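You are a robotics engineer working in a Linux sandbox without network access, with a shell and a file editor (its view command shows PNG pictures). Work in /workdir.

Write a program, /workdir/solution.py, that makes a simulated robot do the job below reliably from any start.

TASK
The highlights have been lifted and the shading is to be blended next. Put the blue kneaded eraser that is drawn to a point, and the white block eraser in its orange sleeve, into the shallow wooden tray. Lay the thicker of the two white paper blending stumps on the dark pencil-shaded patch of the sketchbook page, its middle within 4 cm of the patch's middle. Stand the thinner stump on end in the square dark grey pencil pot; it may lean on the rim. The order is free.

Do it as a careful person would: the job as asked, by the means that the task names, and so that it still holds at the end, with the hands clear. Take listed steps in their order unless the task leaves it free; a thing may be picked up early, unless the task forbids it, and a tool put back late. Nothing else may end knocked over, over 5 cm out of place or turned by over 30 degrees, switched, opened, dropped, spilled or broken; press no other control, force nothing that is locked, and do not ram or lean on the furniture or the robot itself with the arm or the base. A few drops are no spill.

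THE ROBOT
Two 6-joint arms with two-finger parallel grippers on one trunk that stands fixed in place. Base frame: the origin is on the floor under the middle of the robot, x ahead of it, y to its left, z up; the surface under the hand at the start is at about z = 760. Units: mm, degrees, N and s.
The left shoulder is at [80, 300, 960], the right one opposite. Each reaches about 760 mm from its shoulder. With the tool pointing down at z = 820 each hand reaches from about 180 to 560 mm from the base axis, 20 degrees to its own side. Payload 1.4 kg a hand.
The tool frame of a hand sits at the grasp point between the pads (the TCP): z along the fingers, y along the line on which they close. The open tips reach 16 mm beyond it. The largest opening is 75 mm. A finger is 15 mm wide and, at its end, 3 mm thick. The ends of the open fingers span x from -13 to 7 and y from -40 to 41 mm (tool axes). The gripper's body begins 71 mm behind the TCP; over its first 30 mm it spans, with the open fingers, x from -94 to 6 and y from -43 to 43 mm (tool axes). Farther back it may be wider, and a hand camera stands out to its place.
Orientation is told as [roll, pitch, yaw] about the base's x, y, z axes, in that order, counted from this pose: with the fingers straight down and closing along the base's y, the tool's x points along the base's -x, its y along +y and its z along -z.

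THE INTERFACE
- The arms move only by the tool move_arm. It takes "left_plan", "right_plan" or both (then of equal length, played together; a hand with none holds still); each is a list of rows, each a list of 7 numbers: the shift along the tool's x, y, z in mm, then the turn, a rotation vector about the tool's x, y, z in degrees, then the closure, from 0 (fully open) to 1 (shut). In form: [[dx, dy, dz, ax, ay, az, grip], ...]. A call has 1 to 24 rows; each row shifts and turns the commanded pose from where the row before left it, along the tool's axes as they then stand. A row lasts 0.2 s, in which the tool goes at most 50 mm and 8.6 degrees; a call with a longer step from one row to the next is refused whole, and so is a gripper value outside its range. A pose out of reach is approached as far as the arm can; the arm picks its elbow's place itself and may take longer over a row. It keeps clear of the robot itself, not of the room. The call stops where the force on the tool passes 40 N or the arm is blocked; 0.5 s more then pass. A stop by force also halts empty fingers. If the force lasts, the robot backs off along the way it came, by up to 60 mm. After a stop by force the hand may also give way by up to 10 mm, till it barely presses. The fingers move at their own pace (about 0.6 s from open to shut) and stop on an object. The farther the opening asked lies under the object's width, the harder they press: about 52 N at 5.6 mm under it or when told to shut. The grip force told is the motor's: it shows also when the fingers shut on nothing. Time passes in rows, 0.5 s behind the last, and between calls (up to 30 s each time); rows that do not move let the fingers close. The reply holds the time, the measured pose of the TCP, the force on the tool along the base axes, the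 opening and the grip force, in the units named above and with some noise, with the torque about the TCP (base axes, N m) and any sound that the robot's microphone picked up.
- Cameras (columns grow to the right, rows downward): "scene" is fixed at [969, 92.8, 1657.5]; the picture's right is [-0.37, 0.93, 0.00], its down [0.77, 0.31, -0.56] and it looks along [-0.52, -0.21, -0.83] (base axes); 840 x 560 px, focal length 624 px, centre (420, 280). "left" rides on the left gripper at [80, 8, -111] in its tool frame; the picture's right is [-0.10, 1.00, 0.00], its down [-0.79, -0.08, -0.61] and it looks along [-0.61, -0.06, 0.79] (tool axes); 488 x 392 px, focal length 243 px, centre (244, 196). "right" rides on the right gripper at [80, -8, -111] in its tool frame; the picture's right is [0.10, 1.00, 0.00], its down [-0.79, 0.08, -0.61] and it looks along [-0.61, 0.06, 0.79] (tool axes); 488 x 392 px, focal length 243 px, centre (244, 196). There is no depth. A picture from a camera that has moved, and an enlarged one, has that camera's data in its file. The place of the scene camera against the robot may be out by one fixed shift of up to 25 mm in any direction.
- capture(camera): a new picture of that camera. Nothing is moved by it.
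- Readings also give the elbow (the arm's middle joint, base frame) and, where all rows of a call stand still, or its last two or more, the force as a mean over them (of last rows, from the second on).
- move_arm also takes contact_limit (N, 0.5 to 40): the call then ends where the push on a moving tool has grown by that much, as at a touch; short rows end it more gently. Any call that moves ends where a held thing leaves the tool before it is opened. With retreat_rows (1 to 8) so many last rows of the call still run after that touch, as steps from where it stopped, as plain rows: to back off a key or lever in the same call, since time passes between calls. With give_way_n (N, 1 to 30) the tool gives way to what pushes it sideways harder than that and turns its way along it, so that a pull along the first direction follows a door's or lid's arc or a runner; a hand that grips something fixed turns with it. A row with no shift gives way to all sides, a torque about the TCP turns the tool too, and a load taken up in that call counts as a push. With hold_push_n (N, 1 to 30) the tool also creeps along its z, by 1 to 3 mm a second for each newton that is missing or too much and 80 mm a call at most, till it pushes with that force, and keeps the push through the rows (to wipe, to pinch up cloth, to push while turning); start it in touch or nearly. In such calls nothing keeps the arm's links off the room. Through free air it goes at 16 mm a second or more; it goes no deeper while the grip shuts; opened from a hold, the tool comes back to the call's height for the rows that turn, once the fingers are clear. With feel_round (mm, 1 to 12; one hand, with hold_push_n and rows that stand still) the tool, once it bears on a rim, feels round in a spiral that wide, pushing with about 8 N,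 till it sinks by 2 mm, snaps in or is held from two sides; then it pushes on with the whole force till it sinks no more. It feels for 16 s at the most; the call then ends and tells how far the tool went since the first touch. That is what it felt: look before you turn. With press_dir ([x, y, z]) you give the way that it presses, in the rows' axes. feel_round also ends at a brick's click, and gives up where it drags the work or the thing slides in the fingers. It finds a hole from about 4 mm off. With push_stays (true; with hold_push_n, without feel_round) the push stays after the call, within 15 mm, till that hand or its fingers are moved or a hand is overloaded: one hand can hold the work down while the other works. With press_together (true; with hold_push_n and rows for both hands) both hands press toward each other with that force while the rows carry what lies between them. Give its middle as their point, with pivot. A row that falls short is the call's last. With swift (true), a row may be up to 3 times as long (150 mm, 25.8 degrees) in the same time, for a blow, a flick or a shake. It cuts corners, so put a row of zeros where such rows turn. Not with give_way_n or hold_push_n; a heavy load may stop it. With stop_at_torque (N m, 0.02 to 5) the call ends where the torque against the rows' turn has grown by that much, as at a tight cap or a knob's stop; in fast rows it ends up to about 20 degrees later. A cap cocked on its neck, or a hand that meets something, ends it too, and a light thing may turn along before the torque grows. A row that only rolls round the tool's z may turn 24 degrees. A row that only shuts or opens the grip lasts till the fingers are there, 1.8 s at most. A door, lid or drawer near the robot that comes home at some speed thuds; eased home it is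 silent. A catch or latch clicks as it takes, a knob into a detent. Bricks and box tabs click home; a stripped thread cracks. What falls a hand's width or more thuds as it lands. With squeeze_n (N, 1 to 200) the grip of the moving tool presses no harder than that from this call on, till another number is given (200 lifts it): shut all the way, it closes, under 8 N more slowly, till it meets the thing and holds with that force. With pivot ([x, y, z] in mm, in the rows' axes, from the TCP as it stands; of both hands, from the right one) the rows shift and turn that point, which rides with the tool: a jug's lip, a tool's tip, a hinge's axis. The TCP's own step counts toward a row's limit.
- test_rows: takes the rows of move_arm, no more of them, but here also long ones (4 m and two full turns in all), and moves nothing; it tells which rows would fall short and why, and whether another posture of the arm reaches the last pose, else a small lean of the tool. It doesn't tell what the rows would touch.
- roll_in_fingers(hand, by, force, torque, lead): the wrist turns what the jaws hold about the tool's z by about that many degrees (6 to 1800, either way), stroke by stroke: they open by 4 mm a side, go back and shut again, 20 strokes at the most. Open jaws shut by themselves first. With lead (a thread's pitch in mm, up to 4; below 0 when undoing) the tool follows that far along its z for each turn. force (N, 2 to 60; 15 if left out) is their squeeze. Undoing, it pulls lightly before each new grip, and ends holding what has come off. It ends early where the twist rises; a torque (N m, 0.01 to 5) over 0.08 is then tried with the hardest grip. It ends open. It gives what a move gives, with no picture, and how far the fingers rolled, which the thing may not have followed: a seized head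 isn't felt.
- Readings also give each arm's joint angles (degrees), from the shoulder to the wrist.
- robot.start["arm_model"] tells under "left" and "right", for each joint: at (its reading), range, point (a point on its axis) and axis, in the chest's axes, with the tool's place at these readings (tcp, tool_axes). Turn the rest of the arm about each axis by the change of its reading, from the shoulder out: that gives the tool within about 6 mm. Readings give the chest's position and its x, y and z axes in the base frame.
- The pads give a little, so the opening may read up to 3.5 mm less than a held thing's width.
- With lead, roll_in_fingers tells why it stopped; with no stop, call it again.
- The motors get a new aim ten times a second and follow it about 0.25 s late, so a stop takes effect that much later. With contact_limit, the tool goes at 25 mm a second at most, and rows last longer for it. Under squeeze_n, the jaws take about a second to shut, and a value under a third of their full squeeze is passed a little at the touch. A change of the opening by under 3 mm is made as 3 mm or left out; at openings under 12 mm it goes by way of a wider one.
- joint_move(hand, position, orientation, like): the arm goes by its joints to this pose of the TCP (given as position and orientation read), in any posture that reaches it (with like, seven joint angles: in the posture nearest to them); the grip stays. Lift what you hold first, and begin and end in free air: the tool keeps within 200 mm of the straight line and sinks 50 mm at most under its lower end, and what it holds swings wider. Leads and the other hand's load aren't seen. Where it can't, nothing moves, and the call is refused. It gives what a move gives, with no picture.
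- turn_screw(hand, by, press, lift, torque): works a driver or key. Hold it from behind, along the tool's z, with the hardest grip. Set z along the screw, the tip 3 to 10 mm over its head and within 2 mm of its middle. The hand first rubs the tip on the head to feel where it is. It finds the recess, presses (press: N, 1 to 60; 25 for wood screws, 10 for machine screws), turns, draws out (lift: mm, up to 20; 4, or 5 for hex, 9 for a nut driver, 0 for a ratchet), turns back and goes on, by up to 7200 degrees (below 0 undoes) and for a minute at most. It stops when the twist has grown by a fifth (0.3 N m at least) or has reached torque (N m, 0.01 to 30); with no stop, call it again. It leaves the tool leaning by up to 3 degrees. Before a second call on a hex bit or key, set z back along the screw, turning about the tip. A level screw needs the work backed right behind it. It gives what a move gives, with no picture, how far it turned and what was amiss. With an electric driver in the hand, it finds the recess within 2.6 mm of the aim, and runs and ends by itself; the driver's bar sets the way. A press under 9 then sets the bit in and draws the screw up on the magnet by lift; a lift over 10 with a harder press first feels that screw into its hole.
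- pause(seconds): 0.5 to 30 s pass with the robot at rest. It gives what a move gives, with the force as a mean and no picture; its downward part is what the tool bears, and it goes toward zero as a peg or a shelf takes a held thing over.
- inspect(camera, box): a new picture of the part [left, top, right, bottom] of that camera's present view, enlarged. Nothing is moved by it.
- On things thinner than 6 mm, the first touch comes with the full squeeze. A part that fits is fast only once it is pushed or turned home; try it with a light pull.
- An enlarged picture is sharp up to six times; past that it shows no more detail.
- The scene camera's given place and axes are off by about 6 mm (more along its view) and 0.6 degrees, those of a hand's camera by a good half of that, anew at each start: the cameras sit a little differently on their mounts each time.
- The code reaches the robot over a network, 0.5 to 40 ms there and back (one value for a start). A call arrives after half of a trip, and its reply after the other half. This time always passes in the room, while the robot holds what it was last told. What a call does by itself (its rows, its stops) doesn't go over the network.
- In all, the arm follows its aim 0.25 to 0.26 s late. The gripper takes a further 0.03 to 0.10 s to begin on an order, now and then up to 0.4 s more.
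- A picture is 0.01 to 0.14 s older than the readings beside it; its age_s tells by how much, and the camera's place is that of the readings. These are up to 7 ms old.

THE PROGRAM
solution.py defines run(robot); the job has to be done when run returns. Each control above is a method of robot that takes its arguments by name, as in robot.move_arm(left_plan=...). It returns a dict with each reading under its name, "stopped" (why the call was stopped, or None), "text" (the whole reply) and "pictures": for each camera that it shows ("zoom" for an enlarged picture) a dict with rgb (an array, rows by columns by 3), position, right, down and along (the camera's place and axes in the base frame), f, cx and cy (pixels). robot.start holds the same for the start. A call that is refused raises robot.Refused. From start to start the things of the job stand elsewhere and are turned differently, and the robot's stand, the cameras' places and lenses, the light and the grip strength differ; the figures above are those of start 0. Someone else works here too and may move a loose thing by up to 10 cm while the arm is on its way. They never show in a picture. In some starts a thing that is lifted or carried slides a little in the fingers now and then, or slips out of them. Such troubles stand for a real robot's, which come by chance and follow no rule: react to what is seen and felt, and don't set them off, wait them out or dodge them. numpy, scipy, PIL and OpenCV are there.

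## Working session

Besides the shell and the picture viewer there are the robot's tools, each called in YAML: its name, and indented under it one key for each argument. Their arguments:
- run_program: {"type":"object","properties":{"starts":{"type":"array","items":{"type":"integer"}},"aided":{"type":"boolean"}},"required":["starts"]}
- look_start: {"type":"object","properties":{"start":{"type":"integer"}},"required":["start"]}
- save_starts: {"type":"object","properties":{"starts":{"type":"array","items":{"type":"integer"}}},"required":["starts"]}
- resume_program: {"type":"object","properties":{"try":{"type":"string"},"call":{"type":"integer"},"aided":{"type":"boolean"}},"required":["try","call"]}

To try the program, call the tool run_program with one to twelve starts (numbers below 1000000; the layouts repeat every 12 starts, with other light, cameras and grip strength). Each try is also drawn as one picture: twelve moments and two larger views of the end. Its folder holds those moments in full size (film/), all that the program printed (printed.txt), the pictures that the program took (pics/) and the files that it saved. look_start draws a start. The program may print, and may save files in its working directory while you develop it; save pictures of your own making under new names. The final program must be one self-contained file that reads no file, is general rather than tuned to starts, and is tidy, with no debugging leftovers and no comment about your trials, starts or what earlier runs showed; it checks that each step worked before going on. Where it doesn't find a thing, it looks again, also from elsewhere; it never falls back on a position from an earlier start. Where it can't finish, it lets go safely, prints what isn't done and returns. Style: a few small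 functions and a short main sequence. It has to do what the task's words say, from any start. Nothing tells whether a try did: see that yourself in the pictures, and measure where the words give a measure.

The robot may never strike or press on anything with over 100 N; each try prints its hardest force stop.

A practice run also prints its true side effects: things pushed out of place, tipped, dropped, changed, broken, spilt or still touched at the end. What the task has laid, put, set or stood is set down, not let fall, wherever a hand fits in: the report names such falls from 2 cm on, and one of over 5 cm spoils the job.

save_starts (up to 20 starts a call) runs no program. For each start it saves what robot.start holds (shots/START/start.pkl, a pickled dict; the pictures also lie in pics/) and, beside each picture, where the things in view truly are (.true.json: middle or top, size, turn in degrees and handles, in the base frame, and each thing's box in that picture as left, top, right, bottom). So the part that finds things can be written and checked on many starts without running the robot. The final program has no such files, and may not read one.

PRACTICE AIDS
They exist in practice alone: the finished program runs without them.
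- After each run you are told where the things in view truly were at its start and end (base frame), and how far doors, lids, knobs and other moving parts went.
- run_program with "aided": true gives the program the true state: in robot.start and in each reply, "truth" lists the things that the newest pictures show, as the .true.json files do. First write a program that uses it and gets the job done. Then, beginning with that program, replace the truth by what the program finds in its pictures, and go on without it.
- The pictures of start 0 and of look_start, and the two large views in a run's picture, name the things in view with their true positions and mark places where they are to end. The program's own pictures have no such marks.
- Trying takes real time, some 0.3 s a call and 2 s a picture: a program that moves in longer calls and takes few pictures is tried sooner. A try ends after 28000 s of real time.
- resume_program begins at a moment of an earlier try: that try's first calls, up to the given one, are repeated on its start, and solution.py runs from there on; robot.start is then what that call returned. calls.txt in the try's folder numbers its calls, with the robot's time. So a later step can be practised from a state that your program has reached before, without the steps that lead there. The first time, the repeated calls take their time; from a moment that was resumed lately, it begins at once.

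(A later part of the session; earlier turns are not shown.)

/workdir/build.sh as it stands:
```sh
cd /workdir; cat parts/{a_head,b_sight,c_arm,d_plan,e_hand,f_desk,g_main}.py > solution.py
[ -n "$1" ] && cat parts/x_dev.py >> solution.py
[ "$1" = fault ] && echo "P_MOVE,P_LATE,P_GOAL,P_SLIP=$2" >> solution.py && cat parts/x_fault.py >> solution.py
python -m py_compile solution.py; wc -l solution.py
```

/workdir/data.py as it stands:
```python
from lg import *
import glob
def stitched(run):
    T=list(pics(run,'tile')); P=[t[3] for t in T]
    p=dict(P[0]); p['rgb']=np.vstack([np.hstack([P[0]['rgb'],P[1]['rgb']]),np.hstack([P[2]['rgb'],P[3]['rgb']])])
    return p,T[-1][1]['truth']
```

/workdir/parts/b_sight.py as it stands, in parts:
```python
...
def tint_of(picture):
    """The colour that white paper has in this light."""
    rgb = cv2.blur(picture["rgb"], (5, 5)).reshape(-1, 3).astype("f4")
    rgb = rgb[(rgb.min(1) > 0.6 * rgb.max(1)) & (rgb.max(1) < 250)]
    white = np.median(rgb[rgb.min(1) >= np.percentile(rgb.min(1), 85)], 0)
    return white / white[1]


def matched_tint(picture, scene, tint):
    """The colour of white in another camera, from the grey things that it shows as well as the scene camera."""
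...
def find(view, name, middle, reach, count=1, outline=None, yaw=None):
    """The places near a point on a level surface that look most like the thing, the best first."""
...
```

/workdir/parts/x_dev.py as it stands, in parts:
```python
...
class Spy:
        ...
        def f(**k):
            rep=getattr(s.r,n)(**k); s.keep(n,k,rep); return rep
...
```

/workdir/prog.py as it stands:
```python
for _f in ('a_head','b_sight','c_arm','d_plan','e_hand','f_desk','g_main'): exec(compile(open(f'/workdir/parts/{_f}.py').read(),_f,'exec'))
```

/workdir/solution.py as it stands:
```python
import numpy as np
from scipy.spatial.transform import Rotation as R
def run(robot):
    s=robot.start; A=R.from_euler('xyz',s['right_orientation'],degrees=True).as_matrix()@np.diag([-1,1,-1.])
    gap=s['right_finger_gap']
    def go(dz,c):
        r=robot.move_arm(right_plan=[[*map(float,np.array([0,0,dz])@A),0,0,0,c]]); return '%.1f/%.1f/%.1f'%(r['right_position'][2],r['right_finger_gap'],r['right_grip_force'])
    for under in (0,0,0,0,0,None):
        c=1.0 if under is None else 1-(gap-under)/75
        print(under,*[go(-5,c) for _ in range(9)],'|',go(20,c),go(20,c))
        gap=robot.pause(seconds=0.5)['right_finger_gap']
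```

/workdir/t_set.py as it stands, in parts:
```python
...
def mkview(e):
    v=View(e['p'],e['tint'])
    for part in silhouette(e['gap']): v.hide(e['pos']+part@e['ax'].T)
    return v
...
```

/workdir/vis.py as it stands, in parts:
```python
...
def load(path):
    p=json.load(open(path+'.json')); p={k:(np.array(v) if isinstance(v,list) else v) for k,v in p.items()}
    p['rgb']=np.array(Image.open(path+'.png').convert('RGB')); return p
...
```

View /workdir/v/a.png

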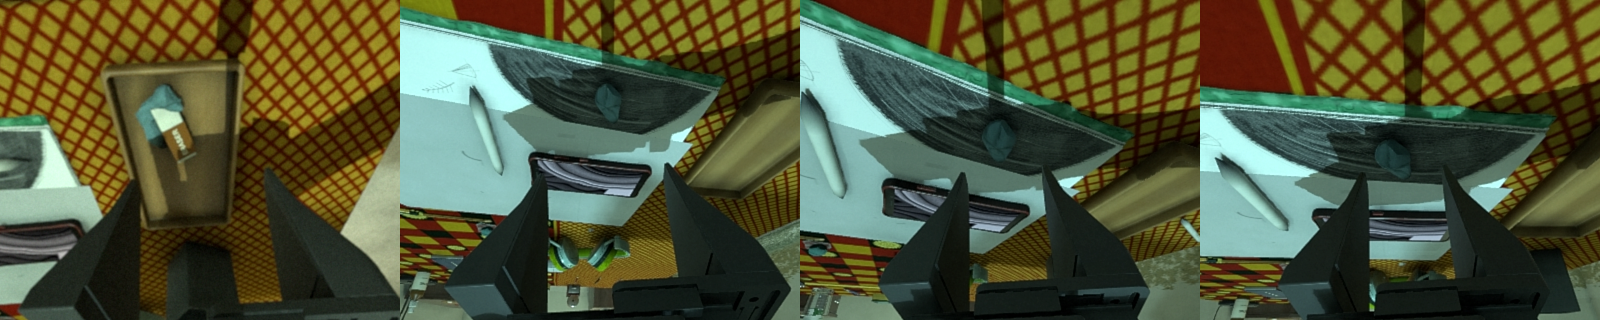

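```bash
cd /workdir && python - <<'E'
from t_set import *
LL=L('018_start1006'); P=LL[0]['reply']['pictures']; t=matched_tint(P['left'],P['scene'],tint_of(P['scene'])); print(t)
for e in pickle.load(open('sets/018_start1006.pkl','rb')):
    if e['i'] in (9,13,16,19): e['tint']=t; print(e['i'],[round(float(f.score),2) for f in find(mkview(e),'kneaded eraser',np.array([384,-95,FLOOR]),130,2)])
E
bash build.sh dev
```

```text
[0.78877771 1.         0.93979412]
9 [0.9, 0.06]
13 [0.65, 0.08]
16 [0.48, 0.15]
1203 solution.py
```

run_program:
  starts: [2006,2007,2008,2009,2010,2011]

```text
start 2006: the program ran to its end; ended at 309 s after 212 calls; force stops 0; side effects: none; picture: runs/031_start2006/film.png
truly, at the start (base frame, mm): pointed kneaded eraser middle [334.0, -195.0, 772.0]; wooden tool tray middle [361.0, 20.0, 769.0], turned 177.0 degrees; white block eraser middle [393.0, 166.0, 766.0], turned -122.0 degrees; thick blending stump middle [410.0, -320.0, 771.0], turned -180.0 degrees; sketchbook middle [449.0, -314.0, 763.0], turned 179.0 degrees; thin blending stump middle [525.0, 109.0, 764.0], turned 10.0 degrees; pencil pot middle [557.0, 22.0, 809.0], turned -121.0 degrees; phone volume key middle [427.0, -238.0, 771.0], slid to -0.0 (shut 0.0, open 1.0); phone power key middle [427.0, -210.0, 771.0], slid to -0.0 (shut 0.0, open 1.0); thin paper sheet middle [505.0, -310.0, 765.0], its own corners [[659.0, -104.0, 764.0], [382.0, -85.0, 765.0], [351.0, -522.0, 765.0], [630.0, -514.0, 765.0]], 100% lying open; mobile phone middle [466.0, -199.0, 771.0], turned 179.0 degrees; plain wooden pencil middle [674.0, -439.0, 763.0], turned 85.0 degrees; round kneaded eraser middle [729.0, -396.0, 769.0]; clear wrapper middle [733.0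, -402.0, 761.0], its own corners [[752.0, -386.0, 760.0], [714.0, -377.0, 760.0], [715.0, -419.0, 761.0], [756.0, -423.0, 762.0]], 100% lying open; headphones power key middle [761.0, -202.0, 831.0], slid to -0.0 (shut 0.0, open 1.0); keyed ear cup middle [771.0, -222.0, 800.0], turned to 0.0 degrees (shut 0.0, open 95.0)
truly, at the end (base frame, mm): pointed kneaded eraser middle [318.0, 27.0, 771.0]; wooden tool tray middle [361.0, 18.0, 769.0], turned 177.0 degrees; white block eraser middle [400.0, 14.0, 770.0], turned -170.0 degrees; thick blending stump middle [335.0, -209.0, 771.0], turned -99.0 degrees; sketchbook middle [449.0, -314.0, 763.0], turned 179.0 degrees; thin blending stump middle [525.0, 14.0, 826.0], turned 23.0 degrees; pencil pot middle [559.0, 21.0, 809.0], turned -121.0 degrees; sketchbook cover middle [432.0, -744.0, 763.0], turned to -0.0 degrees (shut 180.0, open 0.0)
truly, parts that move: phone volume key slides from 0 (shut) to 1 (open) mm: -0 at the start, -0 to -0 on the way, -0 at the end; phone power key slides from 0 (shut) to 1 (open) mm: -0 at the start, -0 to -0 on the way, -0 at the end; headphones power key slides from 0 (shut) to 1 (open) mm: -0 at the start, -0 to -0 on the way, -0 at the end; keyed ear cup turns from 0 (shut) to 95 (open) degrees: 0 at the start, 0 to 0 on the way, 0 at the end; sketchbook cover turns from 180 (shut) to 0 (open) degrees: 0 at the start, 0 to 0 on the way, -0 at the end; plain ear cup turns from 0 (shut) to 95 (open) degrees: 0 at the start, 0 to 0 on the way, 0 at the end
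The kneaded eraser is at the tray.
The block eraser is at the tray.
The thick stump is at the patch.
The thin stump is at the pot.

start 2007: the program ran to its end; ended at 378 s after 271 calls; force stops 0; side effects: none; picture: runs/031_start2007/film.png
truly, at the start (base frame, mm): pointed kneaded eraser middle [384.0, -145.0, 772.0]; wooden tool tray middle [370.0, 74.0, 769.0], turned -37.0 degrees; white block eraser middle [428.0, 275.0, 766.0], turned 58.0 degrees; thick blending stump middle [460.0, -270.0, 771.0], turned -180.0 degrees; sketchbook middle [499.0, -264.0, 763.0], turned 179.0 degrees; thin blending stump middle [519.0, 221.0, 764.0], turned -73.0 degrees; pencil pot middle [628.0, 69.0, 809.0], turned -22.0 degrees; phone volume key middle [477.0, -188.0, 771.0], slid to -0.0 (shut 0.0, open 1.0); thin paper sheet middle [555.0, -260.0, 765.0], its own corners [[709.0, -54.0, 764.0], [432.0, -35.0, 765.0], [401.0, -472.0, 765.0], [680.0, -464.0, 765.0]], 100% lying open; mobile phone middle [516.0, -149.0, 771.0], turned 179.0 degrees; plain wooden pencil middle [724.0, -389.0, 763.0], turned 85.0 degrees; yellow pencil middle [680.0, -548.0, 764.0], turned -108.0 degrees; dark green pencil middle [701.0, -535.0, 764.0], turned -102.0 degrees; round kneaded eraser middle [779.0, -346.0, 769.0]; clear wrapper middle [783.0, -352.0, 761.0], its own corners [[802.0, -336.0, 760.0], [764.0, -327.0, 760.0], [765.0, -369.0, 761.0], [806.0, -373.0, 762.0]], 100% lying open; sketchbook cover middle [482.0, -694.0, 763.0], turned to 0.0 degrees (shut 180.0, open 0.0)
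truly, at the end (base frame, mm): pointed kneaded eraser middle [333.0, 99.0, 771.0]; wooden tool tray middle [368.0, 74.0, 769.0], turned -35.0 degrees; white block eraser middle [401.0, 63.0, 770.0], turned -19.0 degrees; thick blending stump middle [377.0, -150.0, 771.0], turned -98.0 degrees; sketchbook middle [499.0, -264.0, 763.0], turned 179.0 degrees; thin blending stump middle [661.0, 84.0, 826.0], turned -166.0 degrees; pencil pot middle [628.0, 69.0, 809.0], turned -23.0 degrees; sketchbook cover middle [482.0, -694.0, 763.0], turned to -0.0 degrees (shut 180.0, open 0.0)
truly, parts that move: phone volume key slides from 0 (shut) to 1 (open) mm: -0 at the start, -0 to -0 on the way, -0 at the end; sketchbook cover turns from 180 (shut) to 0 (open) degrees: 0 at the start, 0 to 0 on the way, -0 at the end; plain ear cup turns from 0 (shut) to 95 (open) degrees: 0 at the start, 0 to 0 on the way, 0 at the end; keyed ear cup turns from 0 (shut) to 95 (open) degrees: 0 at the start, 0 to 0 on the way, 0 at the end; phone power key slides from 0 (shut) to 1 (open) mm: -0 at the start, -0 to -0 on the way, -0 at the end
Setback with the kneaded eraser: stopped in row 1 (right hand): the held thing left the tool; the commanded pose is now the measured one
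The kneaded eraser is at the tray.
The block eraser is at the tray.
The thick stump is at the patch.
The thin stump is at the pot.

start 2008: the program ran to its end; ended at 296 s after 198 calls; force stops 0; side effects: none; picture: runs/031_start2008/film.png
truly, at the start (base frame, mm): pointed kneaded eraser middle [613.0, 102.0, 773.0]; wooden tool tray middle [462.0, -117.0, 769.0], turned 82.0 degrees; white block eraser middle [330.0, -84.0, 766.0], turned -16.0 degrees; thick blending stump middle [685.0, -25.0, 771.0], turned 178.0 degrees; sketchbook middle [724.0, -20.0, 763.0], turned 177.0 degrees; thin blending stump middle [223.0, -17.0, 764.0], turned 106.0 degrees; pencil pot middle [439.0, 175.0, 809.0], turned -91.0 degrees; plain ear cup middle [580.0, 299.0, 801.0], turned to 0.0 degrees (shut 0.0, open 95.0); folding headphones middle [618.0, 312.0, 784.0], turned -90.0 degrees; keyed ear cup middle [672.0, 321.0, 800.0], turned to 0.0 degrees (shut 0.0, open 95.0); sketchbook cover middle [693.0, -450.0, 755.0], turned to -2.0 degrees (shut 180.0, open 0.0); mobile phone middle [745.0, 94.0, 771.0], turned 177.0 degrees; eraser case lid middle [697.0, 580.0, 787.0], turned to -0.0 degrees (shut 0.0, open 120.0); eraser case middle [700.0, 580.0, 773.0], turned -90.0 degrees
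truly, at the end (base frame, mm): pointed kneaded eraser middle [470.0, -70.0, 771.0]; wooden tool tray middle [462.0, -117.0, 769.0], turned 82.0 degrees; white block eraser middle [462.0, -145.0, 770.0], turned -83.0 degrees; thick blending stump middle [596.0, 82.0, 771.0], turned -131.0 degrees; sketchbook middle [725.0, -21.0, 763.0], turned 177.0 degrees; thin blending stump middle [465.0, 149.0, 827.0], turned 132.0 degrees; pencil pot middle [439.0, 175.0, 809.0], turned -90.0 degrees; orange pencil middle [400.0, 900.0, 764.0], turned -90.0 degrees
truly, parts that move: plain ear cup turns from 0 (shut) to 95 (open) degrees: 0 at the start, 0 to 0 on the way, 0 at the end; keyed ear cup turns from 0 (shut) to 95 (open) degrees: 0 at the start, 0 to 0 on the way, 0 at the end; sketchbook cover turns from 180 (shut) to 0 (open) degrees: -2 at the start, -2 to -2 on the way, -2 at the end; eraser case lid turns from 0 (shut) to 120 (open) degrees: -0 at the start, -0 to -0 on the way, -0 at the end; phone volume key slides from 0 (shut) to 1 (open) mm: -0 at the start, -0 to -0 on the way, -0 at the end; phone power key slides from 0 (shut) to 1 (open) mm: -0 at the start, -0 to -0 on the way, -0 at the end; headphones power key slides from 0 (shut) to 1 (open) mm: -0 at the start, -0 to -0 on the way, -0 at the end
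The kneaded eraser is at the tray.
The block eraser is at the tray.
The thick stump is at the patch.
The thin stump is at the pot.

start 2009: the program ran to its end; ended at 296 s after 204 calls; force stops 0; side effects: none; picture: runs/031_start2009/film.png
truly, at the start (base frame, mm): pointed kneaded eraser middle [384.0, -145.0, 772.0]; wooden tool tray middle [420.0, 30.0, 769.0], turned -180.0 degrees; white block eraser middle [427.0, 144.0, 766.0], turned -76.0 degrees; thick blending stump middle [460.0, -270.0, 771.0], turned 180.0 degrees; sketchbook middle [499.0, -264.0, 763.0], turned 179.0 degrees; thin blending stump middle [519.0, 163.0, 764.0], turned 57.0 degrees; pencil pot middle [625.0, 118.0, 809.0], turned 105.0 degrees; phone volume key middle [477.0, -188.0, 771.0], slid to -0.0 (shut 0.0, open 1.0); thin paper sheet middle [555.0, -260.0, 765.0], its own corners [[709.0, -54.0, 764.0], [432.0, -35.0, 765.0], [401.0, -472.0, 765.0], [680.0, -464.0, 765.0]], 100% lying open; mobile phone middle [516.0, -149.0, 771.0], turned 179.0 degrees; plain wooden pencil middle [724.0, -389.0, 763.0], turned 85.0 degrees; yellow pencil middle [680.0, -548.0, 764.0], turned -108.0 degrees; dark green pencil middle [701.0, -535.0, 764.0], turned -102.0 degrees; round kneaded eraser middle [779.0, -346.0, 769.0]; clear wrapper middle [783.0, -352.0, 761.0], its own corners [[802.0, -336.0, 760.0], [764.0, -327.0, 760.0], [765.0, -369.0, 761.0], [806.0, -373.0, 762.0]], 100% lying open; white eraser chip middle [752.0, -116.0, 762.0], turned -180.0 degrees
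truly, at the end (base frame, mm): pointed kneaded eraser middle [385.0, 33.0, 771.0]; wooden tool tray middle [421.0, 30.0, 769.0], turned 180.0 degrees; white block eraser middle [465.0, 29.0, 770.0], turned -123.0 degrees; thick blending stump middle [389.0, -162.0, 771.0], turned -99.0 degrees; sketchbook middle [499.0, -264.0, 763.0], turned 179.0 degrees; thin blending stump middle [666.0, 94.0, 827.0], turned 151.0 degrees; pencil pot middle [635.0, 112.0, 809.0], turned 105.0 degrees; sketchbook cover middle [482.0, -694.0, 763.0], turned to -0.0 degrees (shut 180.0, open 0.0)
truly, parts that move: phone volume key slides from 0 (shut) to 1 (open) mm: -0 at the start, -0 to -0 on the way, -0 at the end; sketchbook cover turns from 180 (shut) to 0 (open) degrees: 0 at the start, 0 to 0 on the way, -0 at the end; plain ear cup turns from 0 (shut) to 95 (open) degrees: 0 at the start, 0 to 0 on the way, 0 at the end; keyed ear cup turns from 0 (shut) to 95 (open) degrees: 0 at the start, 0 to 0 on the way, 0 at the end; phone power key slides from 0 (shut) to 1 (open) mm: -0 at the start, -0 to -0 on the way, -0 at the end; headphones power key slides from 0 (shut) to 1 (open) mm: -0 at the start, -0 to -0 on the way, -0 at the end
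The kneaded eraser is at the tray.
The block eraser is at the tray.
The thick stump is at the patch.
The thin stump is at the pot.

start 2010: the program ran to its end; ended at 304 s after 207 calls; force stops 0; side effects: none; picture: runs/031_start2010/film.png
truly, at the start (base frame, mm): pointed kneaded eraser middle [384.0, -145.0, 772.0]; wooden tool tray middle [404.0, 52.0, 769.0], turned 176.0 degrees; white block eraser middle [443.0, 251.0, 766.0], turned -96.0 degrees; thick blending stump middle [460.0, -270.0, 771.0], turned -180.0 degrees; sketchbook middle [499.0, -264.0, 763.0], turned 179.0 degrees; thin blending stump middle [530.0, 212.0, 764.0], turned -88.0 degrees; pencil pot middle [594.0, 79.0, 809.0], turned 168.0 degrees; phone volume key middle [477.0, -188.0, 771.0], slid to -0.0 (shut 0.0, open 1.0); thin paper sheet middle [555.0, -260.0, 765.0], its own corners [[709.0, -54.0, 764.0], [432.0, -35.0, 765.0], [401.0, -472.0, 765.0], [680.0, -464.0, 765.0]], 100% lying open; mobile phone middle [516.0, -149.0, 771.0], turned 179.0 degrees; plain wooden pencil middle [724.0, -389.0, 763.0], turned 85.0 degrees; yellow pencil middle [680.0, -548.0, 764.0], turned -108.0 degrees; dark green pencil middle [701.0, -535.0, 764.0], turned -102.0 degrees; round kneaded eraser middle [779.0, -346.0, 769.0]; clear wrapper middle [783.0, -352.0, 761.0], its own corners [[802.0, -336.0, 760.0], [764.0, -327.0, 760.0], [765.0, -369.0, 761.0], [806.0, -373.0, 762.0]], 100% lying open; white eraser chip middle [752.0, -116.0, 762.0], turned -180.0 degrees
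truly, at the end (base frame, mm): pointed kneaded eraser middle [359.0, 51.0, 771.0]; wooden tool tray middle [404.0, 51.0, 769.0], turned 176.0 degrees; white block eraser middle [443.0, 52.0, 770.0], turned -138.0 degrees; thick blending stump middle [380.0, -156.0, 771.0], turned -98.0 degrees; sketchbook middle [499.0, -264.0, 763.0], turned 179.0 degrees; thin blending stump middle [625.0, 99.0, 827.0], turned -144.0 degrees; pencil pot middle [594.0, 79.0, 809.0], turned 168.0 degrees; sketchbook cover middle [482.0, -694.0, 763.0], turned to -0.0 degrees (shut 180.0, open 0.0)
truly, parts that move: phone volume key slides from 0 (shut) to 1 (open) mm: -0 at the start, -0 to -0 on the way, -0 at the end; sketchbook cover turns from 180 (shut) to 0 (open) degrees: 0 at the start, 0 to 0 on the way, -0 at the end; plain ear cup turns from 0 (shut) to 95 (open) degrees: 0 at the start, 0 to 0 on the way, 0 at the end; keyed ear cup turns from 0 (shut) to 95 (open) degrees: 0 at the start, 0 to 0 on the way, 0 at the end; phone power key slides from 0 (shut) to 1 (open) mm: -0 at the start, -0 to -0 on the way, -0 at the end; headphones power key slides from 0 (shut) to 1 (open) mm: -0 at the start, -0 to -0 on the way, -0 at the end
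The kneaded eraser is at the tray.
The block eraser is at the tray.
The thick stump is at the patch.
The thin stump is at the pot.

start 2011: the program ran to its end; ended at 380 s after 250 calls; force stops 0; side effects: none; picture: runs/031_start2011/film.png
truly, at the start (base frame, mm): pointed kneaded eraser middle [384.0, -195.0, 772.0]; wooden tool tray middle [365.0, 71.0, 769.0], turned 13.0 degrees; white block eraser middle [483.0, 194.0, 766.0], turned -166.0 degrees; thick blending stump middle [460.0, -320.0, 771.0], turned -180.0 degrees; sketchbook middle [499.0, -314.0, 763.0], turned 179.0 degrees; thin blending stump middle [599.0, 174.0, 764.0], turned 132.0 degrees; pencil pot middle [626.0, 11.0, 809.0], turned -176.0 degrees; phone volume key middle [477.0, -238.0, 771.0], slid to -0.0 (shut 0.0, open 1.0); mobile phone middle [516.0, -199.0, 771.0], turned 179.0 degrees; thin paper sheet middle [555.0, -310.0, 765.0], its own corners [[709.0, -104.0, 764.0], [432.0, -85.0, 765.0], [401.0, -522.0, 765.0], [680.0, -514.0, 765.0]], 100% lying open; plain wooden pencil middle [724.0, -439.0, 763.0], turned 85.0 degrees; round kneaded eraser middle [779.0, -396.0, 769.0]; clear wrapper middle [783.0, -402.0, 761.0], its own corners [[802.0, -386.0, 760.0], [764.0, -377.0, 760.0], [765.0, -419.0, 761.0], [806.0, -423.0, 762.0]], 100% lying open; yellow pencil middle [680.0, -598.0, 764.0], turned -108.0 degrees; dark green pencil middle [701.0, -585.0, 764.0], turned -102.0 degrees; keyed ear cup middle [821.0, -222.0, 800.0], turned to 0.0 degrees (shut 0.0, open 95.0)
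truly, at the end (base frame, mm): pointed kneaded eraser middle [328.0, 60.0, 771.0]; wooden tool tray middle [364.0, 70.0, 769.0], turned 13.0 degrees; white block eraser middle [407.0, 73.0, 770.0], turned 162.0 degrees; thick blending stump middle [380.0, -198.0, 771.0], turned -96.0 degrees; sketchbook middle [499.0, -314.0, 763.0], turned 179.0 degrees; thin blending stump middle [656.0, -19.0, 827.0], turned 127.0 degrees; pencil pot middle [630.0, 7.0, 809.0], turned 179.0 degrees; sketchbook cover middle [482.0, -744.0, 763.0], turned to -0.0 degrees (shut 180.0, open 0.0)
truly, parts that move: phone volume key slides from 0 (shut) to 1 (open) mm: -0 at the start, -0 to -0 on the way, -0 at the end; keyed ear cup turns from 0 (shut) to 95 (open) degrees: 0 at the start, 0 to 0 on the way, 0 at the end; sketchbook cover turns from 180 (shut) to 0 (open) degrees: 0 at the start, 0 to 0 on the way, -0 at the end; plain ear cup turns from 0 (shut) to 95 (open) degrees: 0 at the start, 0 to 0 on the way, 0 at the end; phone power key slides from 0 (shut) to 1 (open) mm: -0 at the start, -0 to -0 on the way, -0 at the end; headphones power key slides from 0 (shut) to 1 (open) mm: -0 at the start, -0 to -0 on the way, -0 at the end
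The kneaded eraser is at the tray.
The block eraser is at the tray.
The thick stump is at the patch.
The thin stump is at the pot.
```

```bash
cd /workdir; ls; wc -l parts/*; cat runs/031_start2007/dbg.txt | head -150
```

```text
__pycache__
build.sh
data.py
ed.py
exp_pot.py
foot.pkl
kin.py
lg.py
lgv.sh
mk_exp.sh
mk_foot.py
mk_set.py
o1
o2
off.pkl
parts
parts_old
pics
prog.py
runs
scenes
sets
shots
solution.py
solution_dev_011.py
start0
t_ab.py
t_col.py
t_col2.py
t_col3.py
t_comp.py
t_ev.py
t_f2.py
t_f3.py
t_f4.py
t_floor.py
t_foot.py
t_fp.py
t_fric.py
t_goal.py
t_goal2.py
t_hand.py
t_kin.py
t_kn.py
t_kn2.py
t_mask.py
t_off.py
t_ov.py
t_p2.py
t_pics.py
t_plan.py
t_pot.py
t_prof.py
t_prof2.py
t_rel.py
t_rel2.py
t_rel3.py
t_sc.py
t_scene.py
t_scn.py
t_set.py
t_sheet.py
t_show.py
t_stat.py
t_strip.py
t_survey.py
t_thick.py
t_thick2.py
t_thin.py
t_tmp.py
t_touch.py
t_v.py
t_wood.py
t_z.py
thick_fit.pkl
thick_var.py
truth.py
upics.py
v
vis.py
   90 parts/a_head.py
  351 parts/b_sight.py
  107 parts/c_arm.py
  113 parts/d_plan.py
  154 parts/e_hand.py
  129 parts/f_desk.py
  199 parts/g_main.py
   20 parts/x_aided.py
    8 parts/x_collect.py
   60 parts/x_dev.py
   24 parts/x_fake.py
   28 parts/x_fault.py
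   27 parts/x_touch.py
 1310 total
6 survey [0. 0.] [] tray 1.00 [363. 100.] 144|patch 0.89 [ 371. -128.] 85|pot 1.00 [624.  96.] 68|knead 1.00 [ 369. -123.] 193|block 0.84 [418. 305.] 55|thick 0.87 [ 449. -250.] 0|thin  1.00 [512. 251.] 107
6 plan kneaded eraser right 0 0 0 0 
9  recog knead 1.00 [ 379. -150.] 203 0.0
13  sight pick knead 1.00 [ 380. -150.] 203
16  sight pick knead 1.00 [ 381. -150.] 201
19  sight pick knead 1.00 [ 381. -148.] 205
27  touch [-0. -0.  2.] 48.0
30  gap 21.1
32  recog tray 0.75 [367.  74.] 144 0.0
43 STOP stopped in row 1 (right hand): the held thing left the tool; the commanded pose is now the measured one transfer/transfer/lay/set_down/touch_down/follow/play
43 SETBACK stopped in row 1 (right hand): the held thing left the tool; the commanded pose is now the measured one
58  touch [-3. -1.  0.] 21.1
67 survey [  7. -26.] [] tray 1.00 [370.  74.] 144|patch 0.89 [ 378. -154.] 85|pot 0.99 [633.  70.] 71|knead 1.00 [ 377. -148.] 15|block 0.82 [426. 279.] 57|thick 0.89 [ 456. -276.] 0|thin  1.00 [518. 225.] 107
67 plan kneaded eraser right 0 180 0 0 
70  recog knead 1.00 [ 378. -150.] 13 0.0
74  sight pick knead 1.00 [ 378. -150.] 15
77  sight pick knead 1.00 [ 379. -149.] 15
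80  sight pick knead 1.00 [ 379. -148.] 19
88  touch [-0. -1.  2.] 48.0
91  gap 21.1
93  recog tray 0.76 [365.  74.] 144 0.0
103  touch [ 1. -0.  3.] 21.1
112  sight survey knead 1.00 [323.  96.] 321
112 survey [  6. -26.] ['knead'] tray 1.00 [366.  71.] 146|patch 1.00 [ 376. -154.] 86|pot 1.00 [631.  70.] 69|knead 1.00 [323.  96.] 321|block 0.82 [425. 279.] 56|thick 0.88 [ 455. -276.] 0|thin  1.00 [517. 225.] 107
112 plan block eraser left 0 180 0 0 
114  recog block 0.83 [416. 273.] 56 0.0
118  sight pick block 0.91 [417. 271.] 58
121  sight pick block 0.68 [418. 270.] 56
124  sight pick block 0.63 [419. 270.] 55
132  touch [-1.  1. -4.] 45.1
135  gap 20.9
137  recog tray 0.76 [363.  88.] 147 0.0
148  touch [1. 1. 3.] 20.6
157  sight survey knead 1.00 [321.  99.] 321
157  sight survey block 1.00 [391.  65.] -21
157 survey [  3. -26.] ['block', 'knead'] tray 1.00 [365.  75.] 146|patch 1.00 [ 374. -154.] 84|pot 1.00 [628.  69.] 68|knead 1.00 [321.  99.] 321|block 1.00 [391.  65.] -21|thick 0.89 [ 453. -276.] 0|thin  1.00 [515. 225.] 107
157 plan thick stump right 0 180 0 0 
159  recog thick 0.59 [ 458. -271.] -0 -8.0
163  sight pick thick 0.82 [ 461. -268.] -1
166  sight pick thick 0.92 [ 460. -268.] 1
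169  sight pick thick 0.78 [ 463. -269.] -1
175  touch [ 1. -0. 11.] 36.0
183  touch [-1.  1. -0.] 36.0
186  gap 10.8
188  recog patch 0.52 [ 376. -157.] 81 -8.0
199  touch [ 0. -0.  2.] 10.8
208  sight survey knead 1.00 [323.  99.] 322
208  sight survey block 1.00 [393.  65.] -21
208  sight survey thick 0.94 [ 369. -149.] 82
208 survey [  5. -26.] ['block', 'knead', 'thick'] tray 1.00 [367.  74.] 146|patch 1.00 [ 376. -153.] 85|pot 0.99 [630.  70.] 69|knead 1.00 [323.  99.] 322|block 1.00 [393.  65.] -21|thick 0.94 [ 369. -149.] 82|thin  1.00 [517. 225.] 107
208 plan thin stump left 42 180 -10 0 
211  recog thin  1.00 [510. 219.] 108 -8.0
215  sight pick thin  0.81 [514. 217.] 108
218  sight pick thin  0.77 [516. 214.] 107
221  sight pick thin  0.77 [517. 216.] 108
227  touch [-3. -1. -1.] 31.7
230  gap 6.7
236  sight sight_pot pot 1.00 [626.  70.] 68
236  foot [-5. -1.  5.] [629.  70. 917.] None
243  sight sight_pot pot 1.00 [627.  70.] 69
243  foot [-7.  0.  6.] [630.  69. 875.] None
254  touch [ 2.  1. -4.] 6.7
261  touch [ 3.  1. -1.] 6.7
271  sight survey knead 1.00 [322.  99.] 322
271  sight survey block 1.00 [392.  65.] -20
271  sight survey thick 0.96 [ 368. -149.] 83
271 survey [  4. -26.] ['block', 'knead', 'thick', 'thin '] tray 1.00 [365.  74.] 146|patch 1.00 [ 375. -153.] 87|pot 0.92 [630.  70.] 70|knead 1.00 [322.  99.] 322|block 1.00 [392.  65.] -20|thick 0.96 [ 368. -149.] 83
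```

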